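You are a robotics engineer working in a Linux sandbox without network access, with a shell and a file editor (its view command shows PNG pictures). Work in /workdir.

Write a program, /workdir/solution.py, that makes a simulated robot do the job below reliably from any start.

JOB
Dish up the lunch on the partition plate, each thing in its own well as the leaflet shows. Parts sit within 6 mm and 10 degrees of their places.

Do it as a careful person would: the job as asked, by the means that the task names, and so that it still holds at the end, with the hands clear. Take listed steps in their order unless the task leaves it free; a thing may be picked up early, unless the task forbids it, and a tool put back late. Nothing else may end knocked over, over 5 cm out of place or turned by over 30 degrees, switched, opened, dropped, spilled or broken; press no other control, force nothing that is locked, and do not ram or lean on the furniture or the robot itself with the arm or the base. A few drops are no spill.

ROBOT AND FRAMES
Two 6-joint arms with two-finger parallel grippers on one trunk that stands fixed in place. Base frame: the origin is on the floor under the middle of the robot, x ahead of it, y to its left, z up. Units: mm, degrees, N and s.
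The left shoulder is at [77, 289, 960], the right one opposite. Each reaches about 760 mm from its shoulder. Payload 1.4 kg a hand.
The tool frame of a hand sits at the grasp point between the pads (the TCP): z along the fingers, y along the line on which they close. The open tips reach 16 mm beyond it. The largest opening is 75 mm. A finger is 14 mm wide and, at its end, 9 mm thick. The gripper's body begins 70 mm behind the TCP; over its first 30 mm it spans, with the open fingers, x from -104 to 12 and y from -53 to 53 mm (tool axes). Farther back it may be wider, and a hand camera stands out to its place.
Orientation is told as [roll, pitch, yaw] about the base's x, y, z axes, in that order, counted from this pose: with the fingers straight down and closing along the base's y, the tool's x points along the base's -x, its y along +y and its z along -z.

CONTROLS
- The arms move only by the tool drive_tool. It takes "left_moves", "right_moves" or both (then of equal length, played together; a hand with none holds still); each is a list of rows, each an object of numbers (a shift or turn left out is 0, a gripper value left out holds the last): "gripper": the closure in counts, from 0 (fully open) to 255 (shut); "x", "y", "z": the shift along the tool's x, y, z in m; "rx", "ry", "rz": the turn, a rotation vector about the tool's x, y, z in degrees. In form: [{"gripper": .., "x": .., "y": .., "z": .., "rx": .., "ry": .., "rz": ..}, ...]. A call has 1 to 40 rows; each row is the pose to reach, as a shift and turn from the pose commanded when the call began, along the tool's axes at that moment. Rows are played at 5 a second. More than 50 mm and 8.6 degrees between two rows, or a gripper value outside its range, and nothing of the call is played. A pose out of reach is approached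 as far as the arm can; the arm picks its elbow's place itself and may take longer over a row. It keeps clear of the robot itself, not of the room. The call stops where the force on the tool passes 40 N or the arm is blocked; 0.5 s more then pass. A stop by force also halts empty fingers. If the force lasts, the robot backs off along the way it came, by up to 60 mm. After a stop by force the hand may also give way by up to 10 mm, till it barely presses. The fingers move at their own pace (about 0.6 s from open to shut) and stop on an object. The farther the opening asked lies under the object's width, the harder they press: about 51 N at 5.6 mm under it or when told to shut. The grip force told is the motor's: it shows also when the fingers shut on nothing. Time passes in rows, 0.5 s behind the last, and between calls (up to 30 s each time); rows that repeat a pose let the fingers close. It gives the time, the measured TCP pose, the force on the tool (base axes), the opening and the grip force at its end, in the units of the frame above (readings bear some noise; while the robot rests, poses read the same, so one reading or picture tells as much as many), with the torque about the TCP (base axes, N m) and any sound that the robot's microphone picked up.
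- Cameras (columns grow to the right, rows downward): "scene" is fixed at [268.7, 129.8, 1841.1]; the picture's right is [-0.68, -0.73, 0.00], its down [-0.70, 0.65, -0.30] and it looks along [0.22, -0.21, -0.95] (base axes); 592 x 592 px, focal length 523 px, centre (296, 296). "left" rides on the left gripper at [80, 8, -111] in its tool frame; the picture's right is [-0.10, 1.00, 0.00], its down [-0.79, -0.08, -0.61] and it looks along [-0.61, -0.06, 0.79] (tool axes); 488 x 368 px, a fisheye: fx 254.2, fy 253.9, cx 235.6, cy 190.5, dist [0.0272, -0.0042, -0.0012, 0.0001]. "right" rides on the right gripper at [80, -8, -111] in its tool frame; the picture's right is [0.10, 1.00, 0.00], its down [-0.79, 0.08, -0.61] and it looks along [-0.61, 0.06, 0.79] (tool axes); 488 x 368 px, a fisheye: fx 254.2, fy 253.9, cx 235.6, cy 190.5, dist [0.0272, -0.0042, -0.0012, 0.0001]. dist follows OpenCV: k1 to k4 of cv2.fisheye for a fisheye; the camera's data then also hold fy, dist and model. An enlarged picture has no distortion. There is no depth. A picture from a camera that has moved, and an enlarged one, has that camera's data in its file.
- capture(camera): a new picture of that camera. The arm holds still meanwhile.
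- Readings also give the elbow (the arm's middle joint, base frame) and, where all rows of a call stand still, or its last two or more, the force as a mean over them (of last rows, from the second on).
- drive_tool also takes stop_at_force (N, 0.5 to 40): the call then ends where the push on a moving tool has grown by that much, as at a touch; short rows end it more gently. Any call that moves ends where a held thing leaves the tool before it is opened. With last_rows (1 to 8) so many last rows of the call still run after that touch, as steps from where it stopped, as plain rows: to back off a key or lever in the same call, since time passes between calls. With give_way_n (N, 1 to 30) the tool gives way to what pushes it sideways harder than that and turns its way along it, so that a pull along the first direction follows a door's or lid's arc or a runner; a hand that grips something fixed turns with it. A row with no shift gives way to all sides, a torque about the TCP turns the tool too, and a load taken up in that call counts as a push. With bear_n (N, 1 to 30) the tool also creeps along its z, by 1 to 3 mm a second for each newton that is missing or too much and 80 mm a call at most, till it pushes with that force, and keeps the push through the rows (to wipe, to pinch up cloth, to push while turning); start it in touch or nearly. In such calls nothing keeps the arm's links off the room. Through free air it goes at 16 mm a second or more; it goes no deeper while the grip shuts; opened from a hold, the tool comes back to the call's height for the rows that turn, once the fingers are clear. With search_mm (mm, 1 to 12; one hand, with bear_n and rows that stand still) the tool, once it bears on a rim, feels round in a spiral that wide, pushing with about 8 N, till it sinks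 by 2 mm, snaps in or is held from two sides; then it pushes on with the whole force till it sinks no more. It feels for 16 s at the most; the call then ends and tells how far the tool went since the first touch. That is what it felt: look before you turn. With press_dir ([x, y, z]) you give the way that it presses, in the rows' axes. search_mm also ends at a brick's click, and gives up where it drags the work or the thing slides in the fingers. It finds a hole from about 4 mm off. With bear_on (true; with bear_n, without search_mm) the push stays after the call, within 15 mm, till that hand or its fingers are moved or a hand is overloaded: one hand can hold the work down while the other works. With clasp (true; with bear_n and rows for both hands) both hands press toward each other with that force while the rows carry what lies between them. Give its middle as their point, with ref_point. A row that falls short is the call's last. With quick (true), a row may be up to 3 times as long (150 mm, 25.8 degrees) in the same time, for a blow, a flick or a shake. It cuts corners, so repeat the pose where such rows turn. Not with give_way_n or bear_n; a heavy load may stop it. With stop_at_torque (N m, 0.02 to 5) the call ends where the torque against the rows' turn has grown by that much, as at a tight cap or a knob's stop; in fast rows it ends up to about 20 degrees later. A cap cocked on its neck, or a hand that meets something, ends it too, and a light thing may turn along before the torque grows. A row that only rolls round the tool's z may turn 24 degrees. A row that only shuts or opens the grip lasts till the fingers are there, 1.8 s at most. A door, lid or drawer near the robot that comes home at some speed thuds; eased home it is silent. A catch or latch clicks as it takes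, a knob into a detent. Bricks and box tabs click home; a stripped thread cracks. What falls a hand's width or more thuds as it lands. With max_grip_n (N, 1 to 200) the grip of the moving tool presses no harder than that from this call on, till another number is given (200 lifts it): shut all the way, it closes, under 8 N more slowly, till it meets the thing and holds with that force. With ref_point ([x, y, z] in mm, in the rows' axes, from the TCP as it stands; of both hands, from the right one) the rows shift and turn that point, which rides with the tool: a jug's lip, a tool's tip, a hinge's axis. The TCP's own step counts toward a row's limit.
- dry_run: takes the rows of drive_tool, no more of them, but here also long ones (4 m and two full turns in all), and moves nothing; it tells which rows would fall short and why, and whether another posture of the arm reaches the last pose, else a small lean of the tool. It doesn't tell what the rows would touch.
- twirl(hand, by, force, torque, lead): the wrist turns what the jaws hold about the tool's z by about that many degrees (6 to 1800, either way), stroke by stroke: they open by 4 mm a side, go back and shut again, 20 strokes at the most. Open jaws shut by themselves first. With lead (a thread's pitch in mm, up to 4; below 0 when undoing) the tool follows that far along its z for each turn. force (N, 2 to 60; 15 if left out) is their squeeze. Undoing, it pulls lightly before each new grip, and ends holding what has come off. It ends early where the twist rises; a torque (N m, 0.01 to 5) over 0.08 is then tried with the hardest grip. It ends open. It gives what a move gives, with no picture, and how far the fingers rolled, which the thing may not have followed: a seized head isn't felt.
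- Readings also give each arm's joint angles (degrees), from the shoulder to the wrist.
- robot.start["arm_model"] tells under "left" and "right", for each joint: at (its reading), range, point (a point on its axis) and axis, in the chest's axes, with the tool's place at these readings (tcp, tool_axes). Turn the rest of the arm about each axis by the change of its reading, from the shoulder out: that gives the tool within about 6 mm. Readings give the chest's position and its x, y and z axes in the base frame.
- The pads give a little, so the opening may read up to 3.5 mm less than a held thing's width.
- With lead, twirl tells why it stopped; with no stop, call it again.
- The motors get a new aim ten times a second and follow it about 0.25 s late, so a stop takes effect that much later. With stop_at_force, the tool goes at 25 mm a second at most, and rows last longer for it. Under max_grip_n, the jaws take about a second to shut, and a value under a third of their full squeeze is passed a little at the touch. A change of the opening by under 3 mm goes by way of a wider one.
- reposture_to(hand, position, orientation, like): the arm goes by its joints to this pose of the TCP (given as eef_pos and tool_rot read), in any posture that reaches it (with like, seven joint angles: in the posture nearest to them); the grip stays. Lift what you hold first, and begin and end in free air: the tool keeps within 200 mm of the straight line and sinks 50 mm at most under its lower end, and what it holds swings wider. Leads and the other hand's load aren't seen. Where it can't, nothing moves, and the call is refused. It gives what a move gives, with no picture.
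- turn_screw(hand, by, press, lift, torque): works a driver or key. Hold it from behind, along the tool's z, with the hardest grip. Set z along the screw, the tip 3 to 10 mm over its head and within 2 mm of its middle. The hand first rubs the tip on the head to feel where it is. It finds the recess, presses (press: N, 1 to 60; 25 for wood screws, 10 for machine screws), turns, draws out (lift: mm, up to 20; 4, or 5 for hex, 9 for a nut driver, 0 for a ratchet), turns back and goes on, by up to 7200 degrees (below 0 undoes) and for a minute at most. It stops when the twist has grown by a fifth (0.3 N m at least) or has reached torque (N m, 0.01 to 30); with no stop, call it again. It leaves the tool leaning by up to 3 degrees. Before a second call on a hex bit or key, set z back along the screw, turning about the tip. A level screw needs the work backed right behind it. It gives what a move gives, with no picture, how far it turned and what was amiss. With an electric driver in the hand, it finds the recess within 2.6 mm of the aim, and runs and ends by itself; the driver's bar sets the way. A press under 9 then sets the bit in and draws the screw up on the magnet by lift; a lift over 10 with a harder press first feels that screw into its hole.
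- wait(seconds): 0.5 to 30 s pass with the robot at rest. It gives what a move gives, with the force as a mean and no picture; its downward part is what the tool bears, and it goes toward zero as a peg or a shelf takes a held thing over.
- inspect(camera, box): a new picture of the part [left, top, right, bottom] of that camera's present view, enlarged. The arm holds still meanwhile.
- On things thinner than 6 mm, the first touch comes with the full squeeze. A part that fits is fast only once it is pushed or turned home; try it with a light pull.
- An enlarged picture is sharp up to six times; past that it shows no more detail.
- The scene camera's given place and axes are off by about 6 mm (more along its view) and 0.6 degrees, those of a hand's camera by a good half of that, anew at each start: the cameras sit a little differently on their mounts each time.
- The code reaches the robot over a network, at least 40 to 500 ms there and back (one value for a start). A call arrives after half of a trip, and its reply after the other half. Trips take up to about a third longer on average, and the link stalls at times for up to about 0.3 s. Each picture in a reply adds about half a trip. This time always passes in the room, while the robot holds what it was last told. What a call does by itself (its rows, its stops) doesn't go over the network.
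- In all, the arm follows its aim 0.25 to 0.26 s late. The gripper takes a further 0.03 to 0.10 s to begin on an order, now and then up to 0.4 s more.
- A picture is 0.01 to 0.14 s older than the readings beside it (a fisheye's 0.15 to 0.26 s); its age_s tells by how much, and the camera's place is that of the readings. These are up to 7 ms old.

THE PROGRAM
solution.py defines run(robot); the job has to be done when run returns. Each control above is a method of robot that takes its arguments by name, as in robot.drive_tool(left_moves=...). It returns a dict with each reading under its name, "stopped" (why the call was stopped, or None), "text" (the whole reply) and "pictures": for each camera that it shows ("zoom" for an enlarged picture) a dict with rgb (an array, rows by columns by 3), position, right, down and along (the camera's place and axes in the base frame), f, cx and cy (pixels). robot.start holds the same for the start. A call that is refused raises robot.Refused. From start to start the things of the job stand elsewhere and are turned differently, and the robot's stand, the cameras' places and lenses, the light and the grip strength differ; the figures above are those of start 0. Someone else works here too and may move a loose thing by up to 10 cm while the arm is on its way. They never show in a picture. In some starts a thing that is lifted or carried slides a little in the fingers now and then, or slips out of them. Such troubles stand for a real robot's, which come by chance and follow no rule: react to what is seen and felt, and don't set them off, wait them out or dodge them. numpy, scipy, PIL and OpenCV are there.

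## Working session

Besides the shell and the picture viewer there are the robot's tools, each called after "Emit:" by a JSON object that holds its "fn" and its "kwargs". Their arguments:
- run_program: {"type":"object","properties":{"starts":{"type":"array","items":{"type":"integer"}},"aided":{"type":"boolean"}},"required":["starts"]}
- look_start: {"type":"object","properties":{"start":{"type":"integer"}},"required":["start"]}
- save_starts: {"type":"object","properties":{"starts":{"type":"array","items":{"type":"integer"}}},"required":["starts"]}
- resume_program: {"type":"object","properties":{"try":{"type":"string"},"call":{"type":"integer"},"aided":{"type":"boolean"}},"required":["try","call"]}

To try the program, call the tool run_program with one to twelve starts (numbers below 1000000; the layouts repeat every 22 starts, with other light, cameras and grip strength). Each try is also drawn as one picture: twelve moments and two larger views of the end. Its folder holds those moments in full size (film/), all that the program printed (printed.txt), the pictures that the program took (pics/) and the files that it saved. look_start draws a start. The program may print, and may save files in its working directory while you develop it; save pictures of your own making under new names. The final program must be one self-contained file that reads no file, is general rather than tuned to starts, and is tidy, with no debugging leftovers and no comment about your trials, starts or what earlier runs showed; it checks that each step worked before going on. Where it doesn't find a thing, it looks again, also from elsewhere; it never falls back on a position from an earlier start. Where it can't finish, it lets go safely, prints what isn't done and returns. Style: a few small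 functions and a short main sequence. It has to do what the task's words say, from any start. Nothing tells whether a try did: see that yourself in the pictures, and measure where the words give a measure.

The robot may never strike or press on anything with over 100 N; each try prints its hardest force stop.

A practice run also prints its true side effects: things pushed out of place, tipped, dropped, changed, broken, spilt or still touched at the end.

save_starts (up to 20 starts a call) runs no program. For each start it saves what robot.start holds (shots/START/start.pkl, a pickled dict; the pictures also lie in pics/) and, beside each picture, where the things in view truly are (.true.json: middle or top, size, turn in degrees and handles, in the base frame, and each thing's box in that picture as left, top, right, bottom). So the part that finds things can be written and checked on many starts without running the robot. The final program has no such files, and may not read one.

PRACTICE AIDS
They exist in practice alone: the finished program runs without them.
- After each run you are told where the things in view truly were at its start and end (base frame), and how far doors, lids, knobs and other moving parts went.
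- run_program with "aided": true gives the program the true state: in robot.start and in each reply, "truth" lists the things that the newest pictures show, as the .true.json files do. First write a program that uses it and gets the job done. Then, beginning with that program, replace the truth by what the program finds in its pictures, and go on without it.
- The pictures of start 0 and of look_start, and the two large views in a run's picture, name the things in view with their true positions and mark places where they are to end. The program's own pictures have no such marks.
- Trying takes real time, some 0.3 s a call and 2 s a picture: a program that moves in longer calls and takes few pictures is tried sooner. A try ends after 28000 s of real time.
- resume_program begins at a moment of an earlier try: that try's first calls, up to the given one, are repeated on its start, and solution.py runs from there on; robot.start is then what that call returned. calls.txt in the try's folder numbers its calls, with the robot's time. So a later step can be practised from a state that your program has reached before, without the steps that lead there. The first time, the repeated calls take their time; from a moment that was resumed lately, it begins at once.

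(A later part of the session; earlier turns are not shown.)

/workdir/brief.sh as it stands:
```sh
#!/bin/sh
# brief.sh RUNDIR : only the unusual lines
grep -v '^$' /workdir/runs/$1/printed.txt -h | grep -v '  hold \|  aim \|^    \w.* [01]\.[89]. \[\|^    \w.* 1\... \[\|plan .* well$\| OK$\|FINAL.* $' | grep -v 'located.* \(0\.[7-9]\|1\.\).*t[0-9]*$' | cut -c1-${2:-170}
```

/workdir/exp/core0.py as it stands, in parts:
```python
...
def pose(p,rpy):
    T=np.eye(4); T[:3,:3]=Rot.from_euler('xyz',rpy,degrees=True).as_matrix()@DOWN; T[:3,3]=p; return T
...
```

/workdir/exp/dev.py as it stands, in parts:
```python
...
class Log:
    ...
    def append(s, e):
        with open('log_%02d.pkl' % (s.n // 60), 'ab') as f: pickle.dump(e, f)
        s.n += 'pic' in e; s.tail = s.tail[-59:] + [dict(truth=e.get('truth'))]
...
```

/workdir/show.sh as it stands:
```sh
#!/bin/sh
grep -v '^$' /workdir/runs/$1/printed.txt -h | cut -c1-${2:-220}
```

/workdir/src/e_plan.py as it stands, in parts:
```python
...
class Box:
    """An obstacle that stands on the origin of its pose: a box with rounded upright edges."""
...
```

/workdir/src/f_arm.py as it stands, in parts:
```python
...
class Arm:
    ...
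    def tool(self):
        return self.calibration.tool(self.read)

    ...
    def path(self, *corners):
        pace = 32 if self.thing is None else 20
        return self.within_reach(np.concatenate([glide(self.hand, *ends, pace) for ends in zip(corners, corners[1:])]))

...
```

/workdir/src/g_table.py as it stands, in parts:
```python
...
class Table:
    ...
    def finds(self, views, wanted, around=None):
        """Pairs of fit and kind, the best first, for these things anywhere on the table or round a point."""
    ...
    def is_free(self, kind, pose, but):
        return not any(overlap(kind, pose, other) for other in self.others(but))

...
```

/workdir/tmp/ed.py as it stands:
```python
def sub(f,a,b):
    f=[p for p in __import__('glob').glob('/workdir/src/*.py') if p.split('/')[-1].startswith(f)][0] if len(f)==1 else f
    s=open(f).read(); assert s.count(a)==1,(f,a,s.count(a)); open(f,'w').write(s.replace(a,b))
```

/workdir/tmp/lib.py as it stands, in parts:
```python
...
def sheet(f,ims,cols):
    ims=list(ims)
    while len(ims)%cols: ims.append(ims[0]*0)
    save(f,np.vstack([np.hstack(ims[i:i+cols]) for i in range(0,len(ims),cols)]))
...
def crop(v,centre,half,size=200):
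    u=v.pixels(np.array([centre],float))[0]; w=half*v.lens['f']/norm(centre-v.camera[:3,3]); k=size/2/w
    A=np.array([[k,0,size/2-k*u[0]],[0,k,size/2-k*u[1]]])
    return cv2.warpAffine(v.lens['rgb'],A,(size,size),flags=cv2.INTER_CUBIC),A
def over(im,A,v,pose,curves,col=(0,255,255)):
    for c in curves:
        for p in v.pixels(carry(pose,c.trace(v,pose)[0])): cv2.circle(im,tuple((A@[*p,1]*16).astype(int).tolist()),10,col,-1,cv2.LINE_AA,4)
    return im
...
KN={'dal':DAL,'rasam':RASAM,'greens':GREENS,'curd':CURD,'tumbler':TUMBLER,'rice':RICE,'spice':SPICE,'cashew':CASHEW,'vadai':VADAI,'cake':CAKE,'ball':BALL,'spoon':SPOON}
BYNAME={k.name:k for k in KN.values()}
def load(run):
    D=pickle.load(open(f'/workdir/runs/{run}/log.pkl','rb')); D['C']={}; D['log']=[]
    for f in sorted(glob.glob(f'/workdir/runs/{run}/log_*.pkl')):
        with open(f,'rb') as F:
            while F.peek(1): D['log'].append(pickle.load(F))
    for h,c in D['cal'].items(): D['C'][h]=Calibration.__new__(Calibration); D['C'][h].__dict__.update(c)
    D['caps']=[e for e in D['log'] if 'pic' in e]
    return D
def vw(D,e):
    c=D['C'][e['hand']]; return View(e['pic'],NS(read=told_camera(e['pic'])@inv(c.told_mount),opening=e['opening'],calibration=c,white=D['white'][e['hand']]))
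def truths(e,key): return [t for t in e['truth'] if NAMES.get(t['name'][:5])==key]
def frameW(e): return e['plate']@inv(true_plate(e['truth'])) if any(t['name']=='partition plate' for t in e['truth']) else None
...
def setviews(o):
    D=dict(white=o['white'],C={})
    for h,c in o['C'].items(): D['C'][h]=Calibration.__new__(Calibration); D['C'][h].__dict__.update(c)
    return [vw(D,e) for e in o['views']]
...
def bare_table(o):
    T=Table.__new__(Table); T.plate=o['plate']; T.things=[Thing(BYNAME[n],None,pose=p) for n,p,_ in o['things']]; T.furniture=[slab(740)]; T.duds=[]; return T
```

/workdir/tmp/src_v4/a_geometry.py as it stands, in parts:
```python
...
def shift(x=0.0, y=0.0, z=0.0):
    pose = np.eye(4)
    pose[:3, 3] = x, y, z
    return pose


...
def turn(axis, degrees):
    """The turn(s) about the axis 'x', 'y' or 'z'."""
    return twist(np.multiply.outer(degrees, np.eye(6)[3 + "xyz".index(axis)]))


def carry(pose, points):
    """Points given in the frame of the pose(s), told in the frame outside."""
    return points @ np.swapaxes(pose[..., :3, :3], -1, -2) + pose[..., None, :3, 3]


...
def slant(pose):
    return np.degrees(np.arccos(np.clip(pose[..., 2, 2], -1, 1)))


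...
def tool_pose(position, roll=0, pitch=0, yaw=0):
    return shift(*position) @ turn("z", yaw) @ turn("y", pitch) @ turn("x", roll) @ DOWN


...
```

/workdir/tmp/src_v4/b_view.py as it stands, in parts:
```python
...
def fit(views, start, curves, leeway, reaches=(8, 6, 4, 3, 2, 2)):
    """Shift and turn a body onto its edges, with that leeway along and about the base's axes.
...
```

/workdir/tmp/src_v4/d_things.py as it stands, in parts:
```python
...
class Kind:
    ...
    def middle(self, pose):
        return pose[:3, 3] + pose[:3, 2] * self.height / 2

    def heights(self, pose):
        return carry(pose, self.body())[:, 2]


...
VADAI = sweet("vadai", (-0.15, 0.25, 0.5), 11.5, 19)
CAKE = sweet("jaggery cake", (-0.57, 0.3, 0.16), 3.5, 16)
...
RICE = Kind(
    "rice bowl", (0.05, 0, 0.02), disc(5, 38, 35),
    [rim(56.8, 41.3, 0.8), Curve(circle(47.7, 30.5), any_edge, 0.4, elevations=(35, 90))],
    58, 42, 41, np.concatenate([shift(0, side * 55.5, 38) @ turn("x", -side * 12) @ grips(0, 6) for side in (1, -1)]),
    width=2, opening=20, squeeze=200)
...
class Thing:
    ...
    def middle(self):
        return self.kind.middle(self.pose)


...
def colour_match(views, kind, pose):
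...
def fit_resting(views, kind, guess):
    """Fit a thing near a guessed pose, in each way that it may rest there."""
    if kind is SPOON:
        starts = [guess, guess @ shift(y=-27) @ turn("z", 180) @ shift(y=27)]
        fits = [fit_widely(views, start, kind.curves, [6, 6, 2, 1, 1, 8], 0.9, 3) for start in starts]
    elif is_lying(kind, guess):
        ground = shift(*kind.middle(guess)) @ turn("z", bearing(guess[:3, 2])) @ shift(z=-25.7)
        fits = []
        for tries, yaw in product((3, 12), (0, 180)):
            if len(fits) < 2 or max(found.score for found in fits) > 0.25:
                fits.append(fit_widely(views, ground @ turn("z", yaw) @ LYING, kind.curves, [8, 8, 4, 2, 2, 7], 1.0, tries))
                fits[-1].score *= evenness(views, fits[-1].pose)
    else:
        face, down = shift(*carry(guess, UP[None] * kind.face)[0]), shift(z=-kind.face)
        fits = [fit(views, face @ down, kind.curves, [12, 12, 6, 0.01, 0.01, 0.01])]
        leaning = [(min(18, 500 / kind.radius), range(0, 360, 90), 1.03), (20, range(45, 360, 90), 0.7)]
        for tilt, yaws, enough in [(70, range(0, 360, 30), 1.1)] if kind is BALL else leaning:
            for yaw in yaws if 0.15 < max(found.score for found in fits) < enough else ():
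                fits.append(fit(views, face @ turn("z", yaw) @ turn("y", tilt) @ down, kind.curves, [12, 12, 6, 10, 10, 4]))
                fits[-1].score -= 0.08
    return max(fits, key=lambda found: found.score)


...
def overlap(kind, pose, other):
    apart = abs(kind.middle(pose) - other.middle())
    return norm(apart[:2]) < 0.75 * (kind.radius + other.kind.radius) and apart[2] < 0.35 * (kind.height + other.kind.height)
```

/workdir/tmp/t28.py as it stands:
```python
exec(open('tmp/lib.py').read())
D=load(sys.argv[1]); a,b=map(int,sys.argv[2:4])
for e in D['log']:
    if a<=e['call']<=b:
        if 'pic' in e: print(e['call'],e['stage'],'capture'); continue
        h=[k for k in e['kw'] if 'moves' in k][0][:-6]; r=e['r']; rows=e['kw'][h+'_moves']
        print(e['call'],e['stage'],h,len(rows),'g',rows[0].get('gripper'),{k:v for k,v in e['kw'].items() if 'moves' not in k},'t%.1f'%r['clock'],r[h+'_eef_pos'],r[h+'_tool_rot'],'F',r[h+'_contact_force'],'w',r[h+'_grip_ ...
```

```bash
cd /workdir; for s in 3 4; do echo "== $s"; ./brief.sh 020_start$s 150 | grep -v 'FINAL\|Not done' | tail -n +3 | head -45; done
```

```text
== 3
[87 264s] plate [442.4  75.4 764.    0.    0.   -0.3] [('left', 14, array([ 0.1, -0.6, -0.4, -3.2, -1.2, -2. ])), ('right', 14, array([ 0.1, -0.5,  0.
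    curd cup 0.77 [442.6 342.7 765.1] t0 
    tumbler 0.79 [705.1 242.1 763.5] t83 err [-0.   1.8 -2.5] t85
    sesame ball 0.55 [ 549.9 -149.2  761. ] t0 err [ 1.5  1.9 -5. ] t0
[93 287s]   plan left [701.3 239.1 769.1] [ -2.9 -46.8  14.8] rest [-3.2 34.7 13.2] -105
[98 311s]   plan left [662.5 282.1 774.7] [  0. -45. -20.] rest [-72. -74.   0.] 0
[107 326s]   HOLD? 0.14 55.1 [12.1  0.9 11.7] 0.98 [660.8 283.4 777.3] t1 err [-0.5  3.  -1.7] t1
[108 334s] INJECTED DROP greens cup [458.4  42.  831.1]
greens cup: injected
[123 368s] located greens cup 0.98 [500.2  72.7 783.7] t0 err [-0.2  1.   0.6] t0 off [-41.5  -3.   10.5] NOT
[123 368s]   plan left [499.8  72.7 802.3] [ -0. -20.   0.] rest [-72. -74.   0.] 0
[147 406s] located greens cup 1.06 [370.2   0.1 785. ] t0 err [-0.7  0.   0.2] t0 off [-172.  -74.   10.] NOT
[152 426s]   plan left [677.5 236.9 769.1] [ -0.3 -48.   13.4] rest [-3.2 34.7 13.2] -105
[162 456s] INJECTED DROP tumbler [483.9  82.1 824.7]
tumbler: injected
[177 503s] located tumbler 0.61 [510.3  97.1 790.4] t84 err [ 0.9 -0.5  1.4] t86 off [-31.4 165.5  -1.4] NOT
[177 503s]   plan left [509.7  99.3 795.8] [  0.4 -25.8 -74.9] rest [ 5.5 31.1 13.2] -120
[202 557s] located tumbler 0.97 [425.6  71.6 780.2] t86 err [ 1.1 -0.7 -0.2] t85 off [-116.1  141.3  -11.9] NOT
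[269 700s] located greens cup 1.08 [369.5  -0.2 784.8] t0 err [-0.   0.3  0.2] t0 off [-171.3  -73.7   10. ] NOT
[327 827s] located tumbler 1.00 [425.3  71.7 780.3] t86 err [ 1.2 -0.2 -0.2] t85 off [-116.1  141.8  -11.9] NOT
tumbler: it is not where it was
[337 864s] located tumbler 0.93 [426.5  76.3 780.6] t86 err [ 1.4  1.7 -0.2] t85 off [-115.9  143.7  -11.9] NOT
[348 895s] INJECTED DROP tumbler [510.2 -68.6 857.5]
tumbler: injected
[355 917s]   not seen tumbler 0.00 [510.3 -70.8 798.1] t7 err [94.2 58.6 23.1] t87
[375 981s] INJECTED DROP tumbler [ 431.7 -108.5  829.5]
tumbler: injected
[388 1023s] located tumbler 0.67 [ 413.3 -128.1  783.9] t94 err [ 0.2 -0.6  0.6] t98 off [-128.1  -59.6   -7.1] NOT
[399 1046s] INJECTED DROP tumbler [ 432.8 -108.   830.7]
tumbler: injected
[412 1087s] located tumbler 0.58 [ 420.5 -132.2  780.9] t93 err [ 0.1 -0.1 -0.4] t95
tumbler: something is in the way
tumbler: something is in the way
[515 1355s] INJECTED DROP spice powder cup [ 350.8 -255.   837. ]
spice powder cup: injected
[588 1531s] INJECTED DROP vadai [506.1 140.7 866.6]
vadai: injected
[596 1557s]   not seen vadai 0.00 [503.3 141.1 768. ] t1 err [-13.7  36.6 -19.4] t56
[603 1575s]   not seen vadai 0.00 [503.4 141.4 768.4] t1 err [-13.7  36.6 -19.3] t56
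[637 1637s] sweep
[671 1700s] sweep
[705 1762s] sweep
[705 1762s] located vadai None
Stopped: the vadai has fallen, and may lie anywhere in the way
[705 1762s] end, real 1944s cpu 316s rss 227
== 4
[105 278s] INJECTED DROP rasam cup [496.9 221.4 838.2]
rasam cup: injected
[160 401s] INJECTED DROP greens cup [565.7 358.  831.9]
greens cup: injected
      !! 241 /put ['heard: thud']
[241 603s] INJECTED DROP tumbler [655.5  13.9 933.2]
tumbler: injected
[346 856s] INJECTED DROP cashew cup [ 603.9 -313.7  796.8]
cashew cup: injected
[385 949s]   plan right [ 488.1 -312.9  767.5] [ -0.   0. -70.] rest [-100.  -95.    0.] 0
[394 969s] INJECTED DROP vadai [ 480.8 -218.7  819.4]
vadai: injected
[401 985s]   not seen vadai 0.00 [ 480.8 -218.7  768.6] t0 err [-11.5  18.3  -3.4] t50
[407 1002s]   not seen vadai 0.00 [ 480.8 -218.7  768.6] t0 err [-11.5  18.3  -3.4] t50
[440 1062s] sweep
[474 1126s] sweep
[508 1190s] sweep
[508 1190s] located vadai None
Stopped: the vadai has fallen, and may lie anywhere in the way
[508 1190s] end, real 1350s cpu 180s rss 228
```

```bash
cd /workdir; for s in 18 7; do echo "== $s"; ./show.sh 020_start$s 150 | grep -v 'FINAL\|Not done' | grep -n '' | awk -F: '/INJECTED DROP curd/{f=1} f' | head -42; done; for s in 19 11; do ./show.sh 020_start$s 100| grep -c INJ; done
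```

```text
== 18
81:[347 931s] INJECTED DROP curd cup [533.8 229.4 840.5]
82:curd cup: injected
83:[354 948s]   not seen curd cup 0.00 [534.5 230.  777.9] t0 err [  82.1 -120.1    9.4] t180
84:[361 965s]   not seen curd cup 0.00 [534.2 229.4 778. ] t0 err [  81.8 -120.3    9.2] t180
85:[395 1026s] sweep
86:[399 1042s]   not seen curd cup 0.00 [451.4 -21.  769.3] t5 err [  -0.1 -369.1   -0.3] t180
87:[406 1060s]   not seen curd cup 0.28 [451.7 -16.7 769. ] t0 err [   0.4 -365.9    0.8] t180
88:[417 1105s]   not seen curd cup 0.00 [527.1 -68.9 777.3] t7 err [  75.8 -418.1    9.1] t180
89:[421 1118s]   not seen curd cup 0.00 [527.1 -68.9 777.3] t7 err [  75.8 -418.1    9.1] t180
90:[431 1155s]   not seen curd cup 0.00 [530.3 -78.1 776.9] t5 err [  79.  -427.3    8.7] t180
91:[435 1169s]   not seen curd cup 0.00 [530.3 -78.1 776.9] t5 err [  79.  -427.3    8.7] t180
92:[468 1227s] sweep
93:[473 1248s]   not seen curd cup 0.00 [633.9 -46.1 784.5] t0 err [ 182.6 -395.3   16.3] t180
94:[480 1270s]   not seen curd cup 0.00 [633.9 -46.1 784.5] t0 err [ 182.6 -395.3   16.3] t180
95:[491 1315s]   not seen curd cup 0.00 [530.5 -67.7 775.3] t8 err [  79.2 -416.9    7.2] t180
96:[495 1330s]   not seen curd cup 0.00 [530.5 -67.7 775.3] t8 err [  79.2 -416.9    7.2] t180
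97:[500 1348s]   not seen curd cup 0.34 [455.4 351.8 757.9] t25 err [  4.1   2.6 -10.3] t180
98:[507 1365s]   not seen curd cup 0.36 [456.9 350.8 758.1] t27 err [  5.6   1.5 -10.1] t180
99:[507 1365s] located curd cup 0.36 [456.9 350.8 758.1] t27 err [  5.6   1.5 -10.1] t180
100:[507 1365s]   plan left [448.  349.4 774.3] [  7.2 -51.9  -5.1] well
101:curd cup: it is not where it was
102:[516 1394s]   not seen curd cup 0.37 [455.6 349.4 758.3] t26 err [  3.3   0.9 -10.7] t180
103:[523 1411s]   not seen curd cup 0.36 [456.4 352.5 758.6] t28 err [  4.    4.  -10.4] t180
104:[557 1473s] sweep
105:[561 1492s]   not seen curd cup 0.35 [448.5 -14.2 769.2] t0 err [  -2.9 -362.6   -0.4] t180
106:[568 1514s]   not seen curd cup 0.00 [449.5 -13.5 769.1] t0 err [  -2.  -362.6    1. ] t180
107:[579 1562s]   not seen curd cup 0.00 [531.1 -75.6 774.4] t6 err [  79.5 -424.7    6.3] t180
108:[593 1612s]   not seen curd cup 0.00 [529.6 -79.4 777.3] t5 err [  78.1 -428.5    9.3] t180
109:[630 1682s] sweep
110:[635 1706s]   not seen curd cup 0.00 [635.9 -44.3 782.8] t0 err [ 184.3 -393.4   14.7] t180
111:[642 1728s]   not seen curd cup 0.00 [635.9 -44.3 782.8] t0 err [ 184.3 -393.4   14.7] t180
112:[653 1773s]   not seen curd cup 0.00 [530.7 -67.6 775. ] t8 err [  79.2 -416.6    7. ] t180
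113:[657 1787s]   not seen curd cup 0.00 [530.7 -67.6 775. ] t8 err [  79.2 -416.6    7. ] t180
114:[661 1804s]   not seen curd cup 0.40 [453.9 -21.9 765. ] t0 err [   0.5 -371.8   -3.4] t180
115:[672 1843s] located curd cup 0.40 [453.9 -21.9 765. ] t0 err [   1.3 -370.7   -4.1] t180 off [-82.9 -68.7  -8.4] NOT
116:[672 1843s]   plan left [453.5 -21.7 783.3] [  0. -30. -30.] well
117:curd cup: it is not where it was
118:[682 1866s]   not seen curd cup 0.00 [454.2 -22.3 765.6] t0 err [   2.9 -370.7   -3.9] t180
119:[689 1887s]   not seen curd cup 0.00 [455.1 -21.5 765.6] t0 err [   3.8 -370.7   -2.6] t180
120:[723 1951s] sweep
121:[734 1993s]   not seen curd cup 0.00 [527.  -68.9 777.2] t7 err [  75.7 -418.1    8.9] t180
122:[738 2007s]   not seen curd cup 0.00 [527.  -68.9 777.2] t7 err [  75.7 -418.1    8.9] t180
== 7
62:[257 637s] INJECTED DROP curd cup [508.6 182.7 866.6]
63:curd cup: injected
64:[263 652s]   not seen curd cup 0.00 [509.2 183.4 777.8] t0 err [-24.2 -96.3   3.9] t81
65:[270 670s]   not seen curd cup 0.00 [509.1 183.7 778. ] t0 err [-24.2 -96.3   3.8] t81
66:[304 732s] sweep
67:[309 754s]   not seen curd cup 0.00 [ 751.8 -348.7  767.3] t0 err [ 218.5 -628.8   -6.9] t81
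68:[315 774s]   not seen curd cup 0.30 [ 762.5 -346.1  760.8] t0 err [ 229.2 -626.1  -13.4] t81
69:[320 794s]   not seen curd cup 0.00 [535.6 280.9 763.1] t0 err [  2.3   0.9 -11.1] t81
70:[326 811s]   not seen curd cup 0.00 [535.6 280.9 763.1] t0 err [  2.3   0.9 -11.1] t81
71:[337 847s]   not seen curd cup 0.00 [ 479.3 -140.8  782.3] t8 err [ -53.9 -420.9    8.1] t81
72:[341 859s]   not seen curd cup 0.00 [ 479.3 -140.8  782.3] t8 err [ -53.9 -420.9    8.1] t81
73:[374 918s] sweep
74:[378 932s]   not seen curd cup 0.00 [536.2 282.2 765. ] t22 err [ 2.9  2.1 -9.2] t81
75:[384 949s]   not seen curd cup 0.00 [536.2 282.2 765. ] t22 err [ 2.9  2.1 -9.2] t81
76:[388 961s]   not seen curd cup 0.00 [393.4 207.9 793.4] t1 err [-139.7  -71.    19.5] t81
77:[395 977s]   not seen curd cup 0.00 [393.5 209.2 793.2] t1 err [-139.4  -71.5   19.3] t81
78:[400 997s]   not seen curd cup 0.30 [470.6 -83.9 782.9] t11 err [ -63.6 -363.     9. ] t81
79:[406 1014s]   not seen curd cup 0.00 [470.9 -83.9 783. ] t12 err [ -63.3 -363.     9.6] t81
80:[439 1076s] sweep
81:[444 1099s]   not seen curd cup 0.32 [ 746.4 -340.1  762.7] t0 err [ 212.2 -619.2  -10.7] t81
82:[450 1120s]   not seen curd cup 0.28 [ 737.9 -331.   760.9] t29 err [ 203.7 -610.1  -12.6] t81
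83:[454 1134s]   not seen curd cup 0.00 [477.5 -85.  782.8] t0 err [ -56.8 -363.6   10. ] t81
84:[460 1151s]   not seen curd cup 0.00 [477.7 -84.9 783. ] t0 err [ -55.9 -363.8   10.2] t81
85:[470 1186s]   not seen curd cup 0.00 [ 482.  -131.1  775.1] t7 err [ -51.7 -410.     2.3] t81
86:[474 1200s]   not seen curd cup 0.00 [ 482.  -131.1  775.1] t7 err [ -51.7 -410.     2.3] t81
87:[474 1200s] located curd cup 0.32 [ 746.4 -340.1  762.7] t0 err [ 212.8 -619.   -10.1] t81
88:[478 1220s]   not seen curd cup 0.00 [ 746.4 -340.1  762.7] t0 err [ 212.8 -619.   -10.1] t81
89:[484 1242s]   not seen curd cup 0.00 [ 746.4 -340.1  762.7] t0 err [ 212.8 -619.   -10.1] t81
90:[517 1304s] sweep
91:[528 1344s]   not seen curd cup 0.00 [ 483.5 -123.1  775.1] t9 err [ -50.1 -402.     2.4] t81
92:[532 1357s]   not seen curd cup 0.00 [ 483.5 -123.1  775.1] t9 err [ -50.1 -402.     2.4] t81
93:[542 1392s]   not seen curd cup 0.00 [ 481.6 -131.2  775.1] t7 err [ -52.  -410.1    2.3] t81
94:[546 1406s]   not seen curd cup 0.00 [ 481.6 -131.2  775.1] t7 err [ -52.  -410.1    2.3] t81
95:[550 1424s]   not seen curd cup 0.00 [ 751.9 -347.6  767.6] t0 err [ 218.3 -626.6   -5.2] t81
96:[556 1446s]   not seen curd cup 0.00 [ 751.9 -347.6  767.6] t0 err [ 218.3 -626.6   -5.2] t81
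97:[589 1510s] sweep
98:[594 1526s]   not seen curd cup 0.00 [393.  207.9 794.7] t2 err [-140.2  -70.9   20.9] t81
99:[601 1544s]   not seen curd cup 0.00 [393.1 208.7 794.3] t2 err [-140.1  -71.3   20.7] t81
100:[605 1558s]   not seen curd cup 0.00 [536.3 281.8 765.1] t22 err [ 3.2  1.8 -8.5] t81
101:[612 1575s]   not seen curd cup 0.00 [536.3 281.8 765.1] t22 err [ 3.2  1.8 -8.5] t81
102:[617 1597s]   not seen curd cup 0.28 [ 608.4 -318.7  762.6] t0 err [  75.3 -598.7  -11. ] t81
103:[623 1617s]   not seen curd cup 0.00 [ 608.4 -318.7  762.6] t0 err [  75.3 -598.7  -11. ] t81
8
5
```

```bash
cd /workdir; export OMP_NUM_THREADS=1; cat > tmp/t93.py <<'EOF'
exec(open('tmp/lib.py').read())
SH={'dal cup':'dal c','rasam cup':'rasam','greens cup':'green','curd cup':'curd ','tumbler':'small','rice bowl':'rice ','spice powder cup':'spice','cashew cup':'cashe','vadai':'vadai','jaggery cake':'jagge','sesame ball':'sesam','spoon':'blue-'}
for run in sys.argv[1:]:
    run=run.split('/')[-1]
    try: D=load(run)
    except Exception as e: continue
    L=D['log']
    for i,e in enumerate(L):
        if 'pic' in e or not e['holds']: continue
        h,(name,hold)=list(e['holds'].items())[0]
        if h+'_moves' not in e['kw']: continue
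        rows=e['kw'][h+'_moves']; r=e['r']
        real='left the tool' in (r['stopped'] or ''); inj=e['stage'].endswith('/put') and any(x.get('gripper')==0 for x in rows[1:])
        if not(real or inj): continue
        K=BYNAME[name]; P=D['C'][h].tool(tool_pose(r[h+'_eef_pos'],*r[h+'_tool_rot']))@inv(hold); m=K.middle(P)
        others=[(norm(BYNAME[n].middle(p)[:2]-m[:2])-BYNAME[n].radius-K.radius,n) for n,p,_ in e['things'] if p is not None and not (n==name and abs(BYNAME[n].middle(p)[2]-m[2])<45 and BYNAME[n].middle(p)[2]>775 and 0)]
        out=None
        for f in L[i+1:i+14]:
            c=[t for t in (f.get('truth') or []) if t['name'].startswith(SH[name])]
            if c and not f['holds']:
                t=min(c,key=lambda t:norm(np.array(t['centre'][:2])-m[:2])); 
                if out is None or norm(np.array(t['centre'][:2])-m[:2])<norm(np.array(out['centre'][:2])-m[:2])+3: out=t
        if name!='tumbler' or real: print(run[:3]+run[9:],e['call'],'REAL' if real else 'inj ',name[:6],e['stage'],len(rows),'low %.0f'%(K.heights(P).min()),m[:2].round(),out and 'moved %.0f z %.0f tilt %.0f'%(norm(np.array(out['centre'][:2])-m[:2]),out['centre'][2],out['tilt']))
EOF
python3 tmp/t93.py runs/015_* runs/017_* runs/018_* runs/019_* runs/020_* | cut -c1-120
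```

```text
0150 914 REAL sesame /put 40 low 802 [ 423. -449.] moved 30 z 766 tilt 0
0154 383 REAL greens /put 5 low 774 [584.  75.] moved 7 z 773 tilt 0
0170 219 REAL curd c /put 31 low 788 [485. 209.] moved 48 z 769 tilt 0
0170 246 REAL curd c /put 20 low 798 [472. 140.] moved 71 z 769 tilt 0
01714 245 REAL rice b /put 35 low 807 [576. 327.] moved 22 z 771 tilt 0
0175 86 REAL tumble /put 40 low 802 [378. 119.] moved 14 z 779 tilt 85
0175 522 REAL rice b /put 9 low 731 [459. 351.] moved 12 z 804 tilt 45
0175 1039 REAL vadai /recover 40 low 773 [576. -24.] moved 21 z 759 tilt 0
01815 160 inj  greens /put 15 low 813 [395. 288.] moved 42 z 769 tilt 0
01815 264 REAL rice b /put 39 low 810 [511. 303.] moved 66 z 771 tilt 0
01815 346 inj  cashew /put 32 low 845 [ 446. -141.] moved 10 z 763 tilt 0
01815 391 inj  vadai /put 19 low 860 [422. 199.] moved 18 z 773 tilt 0
01815 409 REAL vadai /put 9 low 813 [415. 204.] moved 12 z 769 tilt 16
01815 462 inj  jagger /put 30 low 815 [369. 161.] moved 37 z 804 tilt 0
01815 553 inj  jagger /put 22 low 848 [364. 176.] moved 29 z 785 tilt 42
01815 645 REAL sesame /put 40 low 816 [ 317. -180.] moved 12 z 766 tilt 0
01816 171 inj  curd c /put 11 low 813 [395. 363.] moved 17 z 769 tilt 0
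01816 1071 inj  spice  /put 9 low 790 [ 475. -219.] moved 29 z 763 tilt 0
01816 1149 inj  vadai /put 16 low 815 [468. 103.] moved 1 z 763 tilt 0
01816 1170 inj  jagger /put 35 low 815 [423.  17.] moved 39 z 798 tilt 8
01816 1234 inj  vadai /put 20 low 814 [ 399. -241.] moved 36 z 759 tilt 0
01817 87 inj  dal cu /put 11 low 812 [473. 301.] moved 15 z 769 tilt 0
01817 167 inj  greens /put 8 low 820 [537. 199.] moved 17 z 769 tilt 0
01817 401 inj  rice b /put 30 low 817 [477. -31.] moved 10 z 781 tilt 8
01817 478 inj  cashew /put 19 low 802 [ 467. -193.] moved 49 z 770 tilt 21
01817 530 inj  vadai /put 11 low 851 [521.  94.] moved 22 z 773 tilt 0
01817 623 inj  vadai /put 20 low 818 [ 472. -157.] moved 111 z 759 tilt 180
01817 680 inj  jagger /put 8 low 819 [449.  83.] moved 24 z 762 tilt 0
01817 792 inj  sesame /put 30 low 804 [ 380. -178.] moved 25 z 780 tilt 0
01818 173 inj  dal cu /put 22 low 801 [531. 277.] moved 17 z 783 tilt 0
01818 253 inj  greens /put 32 low 812 [544. 125.] moved 15 z 783 tilt 0
01818 587 inj  vadai /put 6 low 766 [ 534. -292.] moved 24 z 758 tilt 26
01818 688 inj  spoon /put 29 low 858 [438.  55.] moved 58 z 783 tilt 15
01819 284 inj  greens /put 6 low 847 [395. 285.] moved 2 z 769 tilt 0
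01819 330 inj  curd c /put 18 low 815 [357.  90.] moved 7 z 783 tilt 0
0183 104 inj  greens /put 22 low 811 [538. 100.] moved 58 z 783 tilt 0
0183 192 inj  dal cu /put 29 low 808 [422. 384.] moved 20 z 769 tilt 0
0183 240 inj  rasam  /put 13 low 770 [292. 343.] moved 14 z 766 tilt 24
0183 627 inj  curd c /put 12 low 784 [534.   8.] moved 7 z 773 tilt 0
0183 899 inj  spice  /put 9 low 846 [ 432. -148.] moved 11 z 779 tilt 0
0183 1030 inj  vadai /put 8 low 809 [337. -34.] moved 10 z 773 tilt 0
0183 1109 inj  spoon /put 30 low 856 [434.  16.] moved 80 z 771 tilt 0
01910 147 REAL dal cu /put 40 low 812 [587. 213.] moved 2 z 773 tilt 0
01910 423 REAL vadai /put 27 low 825 [397. -23.] moved 11 z 773 tilt 0
0192 84 REAL tumble /put 32 low 803 [441.  22.] moved 43 z 785 tilt 74
0192 571 REAL sesame /put 40 low 821 [389.  63.] moved 19 z 803 tilt 50
02011 177 inj  curd c /put 32 low 813 [383. 370.] moved 32 z 769 tilt 0
02011 292 inj  spice  /put 34 low 856 [ 450. -148.] moved 8 z 763 tilt 0
02011 484 inj  jagger /put 15 low 858 [389. 140.] moved 36 z 802 tilt 10
02011 570 inj  sesame /put 11 low 858 [545. -48.] moved 23 z 766 tilt 0
02011 642 inj  sesame /put 32 low 807 [283. -71.] moved 26 z 780 tilt 0
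02018 257 REAL rasam  /put 40 low 812 [438. 271.] moved 9 z 783 tilt 0
02018 276 REAL rasam  /put 17 low 811 [453. 269.] moved 26 z 783 tilt 0
02018 326 inj  greens /put 32 low 805 [537. 121.] moved 2 z 773 tilt 0
02018 347 inj  curd c /put 25 low 821 [534. 229.] moved 145 z 769 tilt 180
02019 206 inj  curd c /put 8 low 814 [227. 384.] moved 3 z 766 tilt 25
02019 480 inj  spice  /put 26 low 854 [ 472. -215.] moved 6 z 763 tilt 0
02019 580 inj  jagger /put 21 low 847 [417. -95.] moved 39 z 788 tilt 0
02019 636 inj  vadai /put 18 low 847 [ 317. -267.] moved 30 z 759 tilt 0
0203 108 inj  greens /put 28 low 812 [458.  42.] moved 52 z 783 tilt 0
0203 515 inj  spice  /put 9 low 823 [ 351. -255.] moved 15 z 763 tilt 0
0203 588 inj  vadai /put 9 low 857 [506. 141.] moved 38 z 788 tilt 56
0204 105 inj  rasam  /put 32 low 816 [497. 221.] moved 53 z 775 tilt 22
0204 160 inj  greens /put 9 low 812 [566. 358.] moved 27 z 769 tilt 0
0204 346 inj  cashew /put 7 low 784 [ 604. -314.] moved 31 z 763 tilt 0
0204 394 inj  vadai /put 29 low 810 [ 481. -219.] moved 21 z 772 tilt 50
0207 150 inj  rasam  /put 14 low 810 [439. 201.] moved 54 z 783 tilt 0
0207 204 inj  greens /put 16 low 822 [465. 200.] moved 52 z 783 tilt 0
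0207 257 inj  curd c /put 32 low 847 [509. 183.] moved 100 z 775 tilt 81
```

```bash
cd /workdir; sed -n 50,80p tmp/lib.py; cat tmp/t78.py; export OMP_NUM_THREADS=1;  python3 tmp/t28.py 020_start4 395 408 | grep capture;  python3 tmp/t28.py 020_start3 589 604 | grep capture
```

```text
    for h,c in D['cal'].items(): D['C'][h]=Calibration.__new__(Calibration); D['C'][h].__dict__.update(c)
    D['caps']=[e for e in D['log'] if 'pic' in e]
    return D
def vw(D,e):
    c=D['C'][e['hand']]; return View(e['pic'],NS(read=told_camera(e['pic'])@inv(c.told_mount),opening=e['opening'],calibration=c,white=D['white'][e['hand']]))
def truths(e,key): return [t for t in e['truth'] if NAMES.get(t['name'][:5])==key]
def frameW(e): return e['plate']@inv(true_plate(e['truth'])) if any(t['name']=='partition plate' for t in e['truth']) else None
def lying_truth(t): return shift(*t['centre'])@turn('z',t['yaw']-90)@turn('y',t['tilt'])@shift(z=-37.5)
def setviews(o):
    D=dict(white=o['white'],C={})
    for h,c in o['C'].items(): D['C'][h]=Calibration.__new__(Calibration); D['C'][h].__dict__.update(c)
    return [vw(D,e) for e in o['views']]
def table_at(D,call):
    e=[e for e in D['log'] if e['call']>=call][0]; T=Table(NS(start=D['start'])); T.plate=e['plate']
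    for a in T.arms: a.calibration=D['C'][a.hand]; a.white=D['white'][a.hand]
    for x,(n,p,placed) in zip(T.things,e['things']): x.pose,x.placed=p,placed
    T.furniture=[Box(**b) for b in D['furniture']]; T.mat=Box(**D['mat']); return T
def angles(T): return Rotation.from_matrix((T @ DOWN)[:3, :3]).as_euler('xyz', degrees=True).round().astype(int)
def bare_table(o):
    T=Table.__new__(Table); T.plate=o['plate']; T.things=[Thing(BYNAME[n],None,pose=p) for n,p,_ in o['things']]; T.furniture=[slab(740)]; T.duds=[]; return T
exec(open('tmp/lib.py').read())
D=load(sys.argv[1]); calls=list(map(int,sys.argv[2].split(',')))
sheet('tmp/o.png',[e['pic']['rgb'] for e in D['caps'] if e['call'] in calls],3)
397 /recover capture
399 /locate capture
401 /locate capture
403 /locate capture
405 /locate capture
407 /locate capture
591 /recover capture
594 /locate capture
596 /locate capture
598 /locate capture
599 /locate capture
601 /locate capture
603 /locate capture
```

```bash
cd /workdir; export OMP_NUM_THREADS=1; cat > tmp/t94.py <<'EOF'
exec(open('tmp/lib.py').read())
ims=[]
for run,calls,key in (('020_start4',(399,401,405),'vadai'),('020_start3',(594,596,601),'vadai'),('020_start7',(318,320,378),'curd'),('018_start15',range(556,562),'cake')):
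    D=load(run); k=0
    for e in D['caps']:
        if e['call'] in calls and k<3:
            t=max(truths(e,key),key=lambda t:abs(np.sin(np.radians(t['tilt'])))); v=vw(D,e); W=frameW(e)
            c=carry(W if W is not None else np.eye(4),np.array([t['centre']]))[0]; ims.append(crop(v,c,70,260)[0]); k+=1
    print(run,t)
sheet('tmp/o.png',ims,3)
EOF
python3 tmp/t94.py | cut -c1-300
```

```text
020_start4 {'name': 'vadai', 'centre': [492.0, -237.0, 772.0], 'size': [54.0, 51.0, 19.0], 'yaw': -56.0, 'tilt': 50, 'foot_top_z': [738.0, 806.0]}
020_start3 {'name': 'vadai', 'centre': [519.0, 105.0, 788.0], 'size': [54.0, 51.0, 19.0], 'yaw': 14.0, 'tilt': 56, 'foot_top_z': [752.0, 824.0]}
020_start7 {'name': 'curd cup', 'centre': [535.0, 279.0, 775.0], 'size': [57.0, 56.0, 38.0], 'yaw': 139.0, 'tilt': 81, 'foot_top_z': [733.0, 817.0]}
018_start15 {'name': 'jaggery cake', 'centre': [380.0, 151.0, 785.0], 'size': [54.0, 54.0, 16.0], 'yaw': -161.0, 'tilt': 42, 'foot_top_z': [754.0, 816.0]}
```

View /workdir/tmp/o.png

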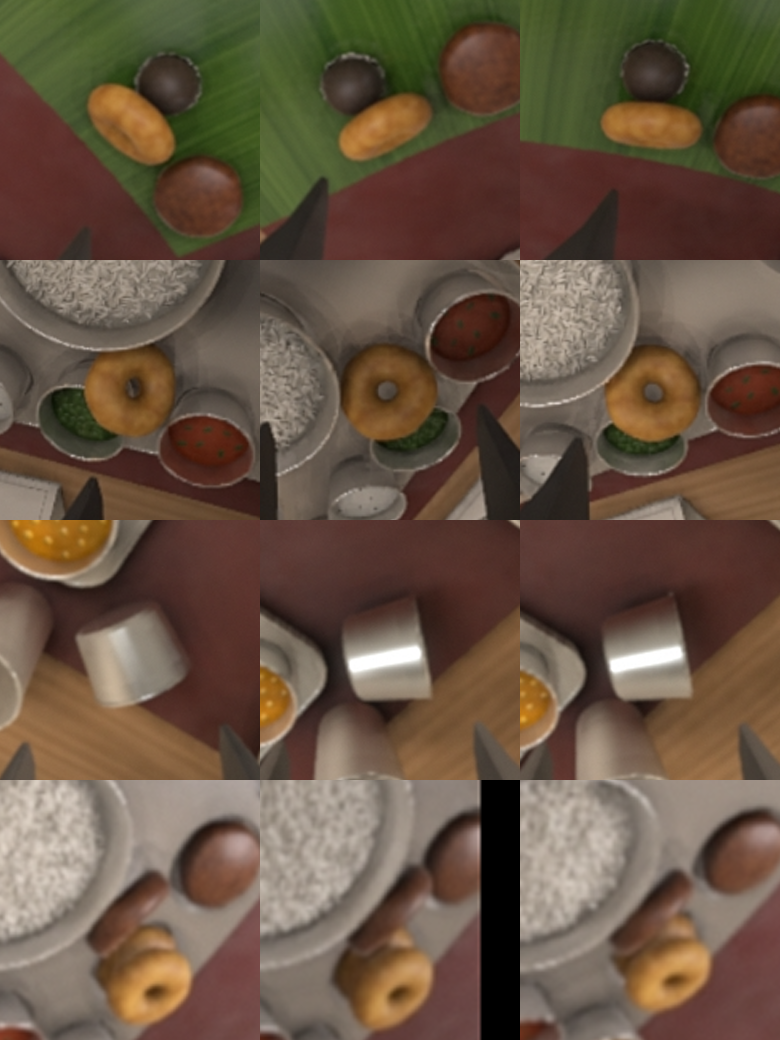

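```bash
cd /workdir; export OMP_NUM_THREADS=1; cat > tmp/t95.py <<'EOF'
exec(open('tmp/lib.py').read())
import os
CASES=(('020_start4',(399,401),'vadai'),('020_start4',(403,405,407),'vadai'),('020_start3',(594,596),'vadai'),('020_start3',(599,601,603),'vadai'),('018_start15',range(556,562),'cake'),('017_start5',range(524,531),'rice'),('020_start4',range(408,441),'vadai'),('020_start3',range(604,638),'vadai'))
if not os.path.exists('tmp/tilt.pkl'):
    O=[]
    for run,calls,key in CASES:
        D=load(run); E=[e for e in D['caps'] if e['call'] in calls and 'recover' not in e['stage']]
        O.append(dict(run=run,key=key,views=E,white=D['white'],C={h:c.__dict__ for h,c in D['C'].items()},plate=E[0]['plate'],things=E[0]['things'],furniture=D['furniture'],mat=D['mat']))
    pickle.dump(O,open('tmp/tilt.pkl','wb'))
for o in pickle.load(open('tmp/tilt.pkl','rb')):
    V=setviews(o); T=bare_table(o); T.furniture=[Box(**b) for b in o['furniture']]; T.mat=Box(**o['mat']); K=KN[o['key']]
    e,t=max(((e,t) for e in o['views'] for t in truths(e,o['key']) if frameW(e) is not None),key=lambda x:abs(np.sin(np.radians(x[1]['tilt'])))); c=carry(frameW(e),np.array([t['centre']]))[0]
    t0=time.time(); F=T.finds(V,[Thing(K,None)],c if len(V)<8 else None)
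    print(o['run'],len(V),o['key'],c.round(),t['tilt'],'%.1fs'%(time.time()-t0),[('%.2f'%f.score,int(norm(K.middle(f.pose)-c)),int(slant(f.pose))) for f,k in F if f.score>0.1 or norm(K.middle(f.pose)-c)<30])
EOF
python3 tmp/t95.py | cut -c1-300
```

```text
Traceback (most recent call last):
  File "/workdir/tmp/t95.py", line 8, in <module>
    O.append(dict(run=run,key=key,views=E,white=D['white'],C={h:c.__dict__ for h,c in D['C'].items()},plate=E[0]['plate'],things=E[0]['things'],furniture=D['furniture'],mat=D['mat']))
                                                                                                            ~^^^
IndexError: list index out of range
```

```bash
cd /workdir; export OMP_NUM_THREADS=1; python3 tmp/t28.py 017_start5 522 560 | grep capture | head -12 | tr '\n' ';'; sed -i "s/range(524,531)/range(528,550)/" tmp/t95.py; sed -i "s/if e\['call'\] in calls and 'recover' not in e\['stage'\]\]/if e['call'] in calls and 'recover' not in e['stage']][:3 if key=='rice' else 99]/" tmp/t95.py;  python3 tmp/t95.py | cut -c1-300
```

```text
525 /recover capture;527 /locate capture;529 /locate capture;531 /locate capture;533 /locate capture;535 /locate capture;536 /locate capture;539 /locate/sweep capture;541 /locate/sweep capture;543 /locate/sweep capture;545 /locate/sweep capture;547 /locate/sweep capture;Traceback (most recent call last):
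  File "/workdir/tmp/t95.py", line 8, in <module>
    O.append(dict(run=run,key=key,views=E,white=D['white'],C={h:c.__dict__ for h,c in D['C'].items()},plate=E[0]['plate'],things=E[0]['things'],furniture=D['furniture'],mat=D['mat']))
                                                                                                            ~^^^
IndexError: list index out of range
```

```bash
cd /workdir; export OMP_NUM_THREADS=1; python3 tmp/t28.py 018_start15 553 575 | grep capture | head -12 | tr '\n' ';'; python3 - <<'EOF'
s=open('tmp/t95.py').read()
s=s.replace("range(556,562)","range(554,566)").replace("range(528,550)","range(526,532)").replace("        O.append(","        print(run,len(E))\n        if E: O.append(")
open('tmp/t95.py','w').write(s)
EOF
python3 tmp/t95.py | cut -c1-300
```

```text
556 /recover capture;558 /recover capture;560 /recover capture;563 /locate capture;565 /locate capture;567 /locate capture;568 /locate capture;570 /locate capture;572 /locate capture;575 /pick/aim capture;020_start4 2
020_start4 3
020_start3 2
020_start3 3
018_start15 2
017_start5 3
020_start4 16
020_start3 16
020_start4 2 vadai [ 492. -237.  772.] 50 1.9s [('0.96', 179, 17), ('0.25', 59, 0), ('0.23', 167, 0), ('0.07', 12, 25)]
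020_start4 3 vadai [ 492. -237.  772.] 50 1.7s [('0.99', 2, 49), ('0.81', 174, 15), ('0.24', 60, 0), ('0.21', 168, 0), ('0.16', 173, 13)]
020_start3 2 vadai [519. 103. 788.] 56 2.0s [('0.56', 6, 29), ('0.36', 119, 16), ('0.19', 178, 8)]
020_start3 3 vadai [517. 104. 787.] 56 3.4s [('0.57', 6, 40), ('0.42', 136, 0), ('0.33', 122, 16), ('0.12', 199, 33)]
018_start15 2 cake [379. 150. 785.] 42 2.6s [('0.83', 72, 0), ('0.68', 5, 37), ('0.24', 225, 15), ('0.23', 291, 0), ('0.16', 163, 0), ('0.14', 211, 27), ('0.13', 112, 16), ('0.11', 167, 17)]
017_start5 3 rice [470. 347. 804.] 46 2.8s [('0.36', 9, 0), ('0.22', 104, 22), ('0.21', 106, 0)]
020_start4 16 vadai [ 492. -237.  772.] 50 5.5s [('0.97', 175, 18), ('0.96', 6, 47), ('0.28', 172, 8), ('0.23', 60, 0), ('0.23', 166, 0), ('0.13', 462, 25), ('0.13', 180, 6)]
020_start3 16 vadai [517. 105. 788.] 56 5.8s [('0.92', 389, 16), ('0.53', 8, 24), ('0.26', 293, 0), ('0.25', 165, 0), ('0.22', 121, 0), ('0.16', 392, 6), ('0.12', 199, 0)]
```

```bash
cd /workdir; export OMP_NUM_THREADS=1; python3 - <<'EOF'
import sys; sys.path.insert(0,'tmp')
from ed import sub
sub('d','''    apart = abs(kind.middle(pose) - other.middle())
    return norm(apart[:2]) < 0.75 * (kind.radius + other.kind.radius) and apart[2] < 0.35 * (kind.height + other.kind.height)
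''','''    """Whether a thing at that pose would be in the other, and not just lean on it."""
    x, y, z = ((kind.middle(pose) - other.middle()) @ np.array([pose[:3, :3], other.pose[:3, :3]])).T
    return (max(np.hypot(x, y)) < 0.75 * (kind.radius + other.kind.radius)
            and max(abs(z)) < 0.35 * (kind.height + other.kind.height))
''')
sub('d','''(20, range(45, 360, 90), 0.7)]
''','''(20, range(45, 360, 90), 0.7)]
        leaning += [(50, range(0, 360, 45), 0.7)] * (kind in (VADAI, CAKE, RICE))
''')
s=open('tmp/t95.py').read()
s=s.replace("int(slant(f.pose)))","int(slant(f.pose)),'F' if T.is_free(K,f.pose,[x for x in T.things if x.kind is K]) else '-')")
open('tmp/t95.py','w').write(s)
EOF
python3 tmp/t95.py | cut -c1-300; cat tmp/t40.py
```

```text
__name__='x'; exec(open('tmp/t16.py').read())
st=pickle.load(open('shots/8/start.pkl','rb'))
def surveys2(s):
    if '_' not in s: return surveys(s)
    D=load(s); C=D['caps']; L=[e for e,f in zip(C,C[1:]+[dict(call=0)]) if f['call']!=e['call']+1 and e['stage'].startswith('/survey/sweep')][:16]
    return [vw(D,e) for e in L],[t for e in L for t in e['truth']],[e for e in C if e['call']>L[-1]['call']][0]['plate']@inv(true_plate(C[0]['truth']))
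for s in sys.argv[1:]:
    V,TR,W=surveys2(s); t0=time.time(); T=Table(NS(start=st)); T.plate=W@true_plate(TR)
    scan=Scan(V,Grid((150,-650),(930,760))); T.mat=find_mat(scan); T.furniture=[slab(740),find_leaflet(scan,T.mat),*find_basin(scan)]
    T.search(V,T.things,FAINT); out=[]
    for x in T.things:
        if x.pose is None: out.append(x.kind.name[:5]+' NONE'); continue
        C=[t for t in TR if KN.get(NAMES.get(t['name'][:5])) is x.kind]; d=[x.middle()-carry(W,np.array([t['centre']]))[0] for t in C]; i=np.argmin(norm(d,axis=1))
        if x.score<.75 or norm(d[i])>7 or abs(slant(x.pose)-C[i]['tilt'])>6: out.append('%s %.2f %s t%.0f/%d'%(x.kind.name[:5],x.score,np.round(d[i]).astype(int),slant(x.pose),C[i]['tilt']))
    print(s,' | '.join(out),'%.0fs'%(time.time()-t0))Traceback (most recent call last):
  File "/workdir/tmp/t95.py", line 15, in <module>
    print(o['run'],len(V),o['key'],c.round(),t['tilt'],'%.1fs'%(time.time()-t0),[('%.2f'%f.score,int(norm(K.middle(f.pose)-c)),int(slant(f.pose)),'F' if T.is_free(K,f.pose,[x for x in T.things if x.kind is K]) else '-') for f,k in F if f.score>0.1 or norm(K.middle(f.pose)-c)<30])
                                                                                                                                                         ~~~~~~~~~^^^^^^^^^^^^^^^^^^^^^^^^^^^^^^^^^^^^^^^^^^^^^^^
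  File "/workdir/src/g_table.py", line 175, in is_free
    return not any(overlap(kind, pose, other) for other in self.others(but))
                                                           ~~~~~~~~~~~^^^^^
  File "/workdir/src/g_table.py", line 20, in others
    but = [*but, *(arm.thing for arm in self.arms)]
                                        ^^^^^^^^^
AttributeError: 'Table' object has no attribute 'arms'
```

```bash
cd /workdir; export OMP_NUM_THREADS=1; sed -i 's/T.duds=\[\]; return T/T.duds=[]; T.arms=[]; return T/' tmp/lib.py; python3 tmp/t95.py | cut -c1-300
```

```text
020_start4 2 vadai [ 492. -237.  772.] 50 2.6s [('1.00', 4, 49, 'F'), ('0.96', 179, 17, 'F'), ('0.25', 59, 0, '-'), ('0.23', 167, 0, '-')]
020_start4 3 vadai [ 492. -237.  772.] 50 1.8s [('0.99', 2, 49, 'F'), ('0.81', 174, 15, 'F'), ('0.24', 60, 0, '-'), ('0.21', 168, 0, '-'), ('0.16', 173, 13, '-')]
020_start3 2 vadai [519. 103. 788.] 56 3.0s [('0.75', 4, 49, 'F'), ('0.36', 119, 16, '-'), ('0.19', 178, 8, '-'), ('0.10', 229, 50, 'F')]
020_start3 3 vadai [517. 104. 787.] 56 4.2s [('0.76', 3, 52, 'F'), ('0.42', 136, 0, '-'), ('0.33', 122, 16, '-'), ('0.14', 194, 50, 'F')]
018_start15 2 cake [379. 150. 785.] 42 3.9s [('0.83', 72, 0, 'F'), ('0.68', 5, 37, 'F'), ('0.31', 113, 51, '-'), ('0.24', 225, 15, '-'), ('0.23', 291, 0, 'F'), ('0.16', 163, 0, 'F'), ('0.14', 211, 27, 'F'), ('0.11', 167, 17, 'F')]
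017_start5 3 rice [470. 347. 804.] 46 4.2s [('0.36', 9, 0, 'F'), ('0.22', 104, 22, 'F'), ('0.21', 106, 0, 'F')]
020_start4 16 vadai [ 492. -237.  772.] 50 6.7s [('0.97', 175, 18, 'F'), ('0.96', 6, 47, 'F'), ('0.28', 172, 8, '-'), ('0.23', 60, 0, '-'), ('0.23', 166, 0, '-'), ('0.13', 462, 25, '-'), ('0.13', 180, 6, '-')]
020_start3 16 vadai [517. 105. 788.] 56 8.0s [('0.92', 389, 16, 'F'), ('0.57', 5, 45, 'F'), ('0.26', 293, 0, '-'), ('0.25', 165, 0, '-'), ('0.22', 121, 0, '-'), ('0.16', 392, 6, '-'), ('0.12', 199, 0, '-')]
```

```bash
cd /workdir; export OMP_NUM_THREADS=1; cat > tmp/t96.py <<'EOF'
exec(open('tmp/lib.py').read())
o=pickle.load(open('tmp/tilt.pkl','rb'))[5]; V=setviews(o); K=RICE
e=o['views'][0]; t=truths(e,'rice')[0]; print(t); c=carry(frameW(e),np.array([t['centre']]))[0]
best=[]
for yaw in range(0,360,30):
    f=fit(V,shift(*c)@turn('z',yaw)@turn('y',46)@shift(z=-21),K.curves,[12,12,6,10,10,4]); best.append((round(f.score,2),yaw,int(slant(f.pose)),round(colour_match(V,K,f.pose),2),f.pose))
best.sort(key=lambda b:-b[0]); print([b[:4] for b in best[:4]])
ims=[]
for v in V:
    im,A=crop(v,c,100,300); ims.append(over(im,A,v,best[0][4],K.curves))
sheet('tmp/o.png',ims,3)
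EOF
python3 tmp/t96.py
```

```text
{'name': 'rice bowl', 'centre': [473.0, 353.0, 805.0], 'size': [116.0, 113.0, 42.0], 'yaw': -64.0, 'tilt': 44, 'foot_top_z': [733.0, 876.0]}
[(np.float64(0.44), 180, 43, np.float64(0.98)), (np.float64(0.43), 150, 43, np.float64(0.98)), (np.float64(0.32), 120, 49, np.float64(0.98)), (np.float64(0.31), 270, 47, np.float64(0.98))]
```

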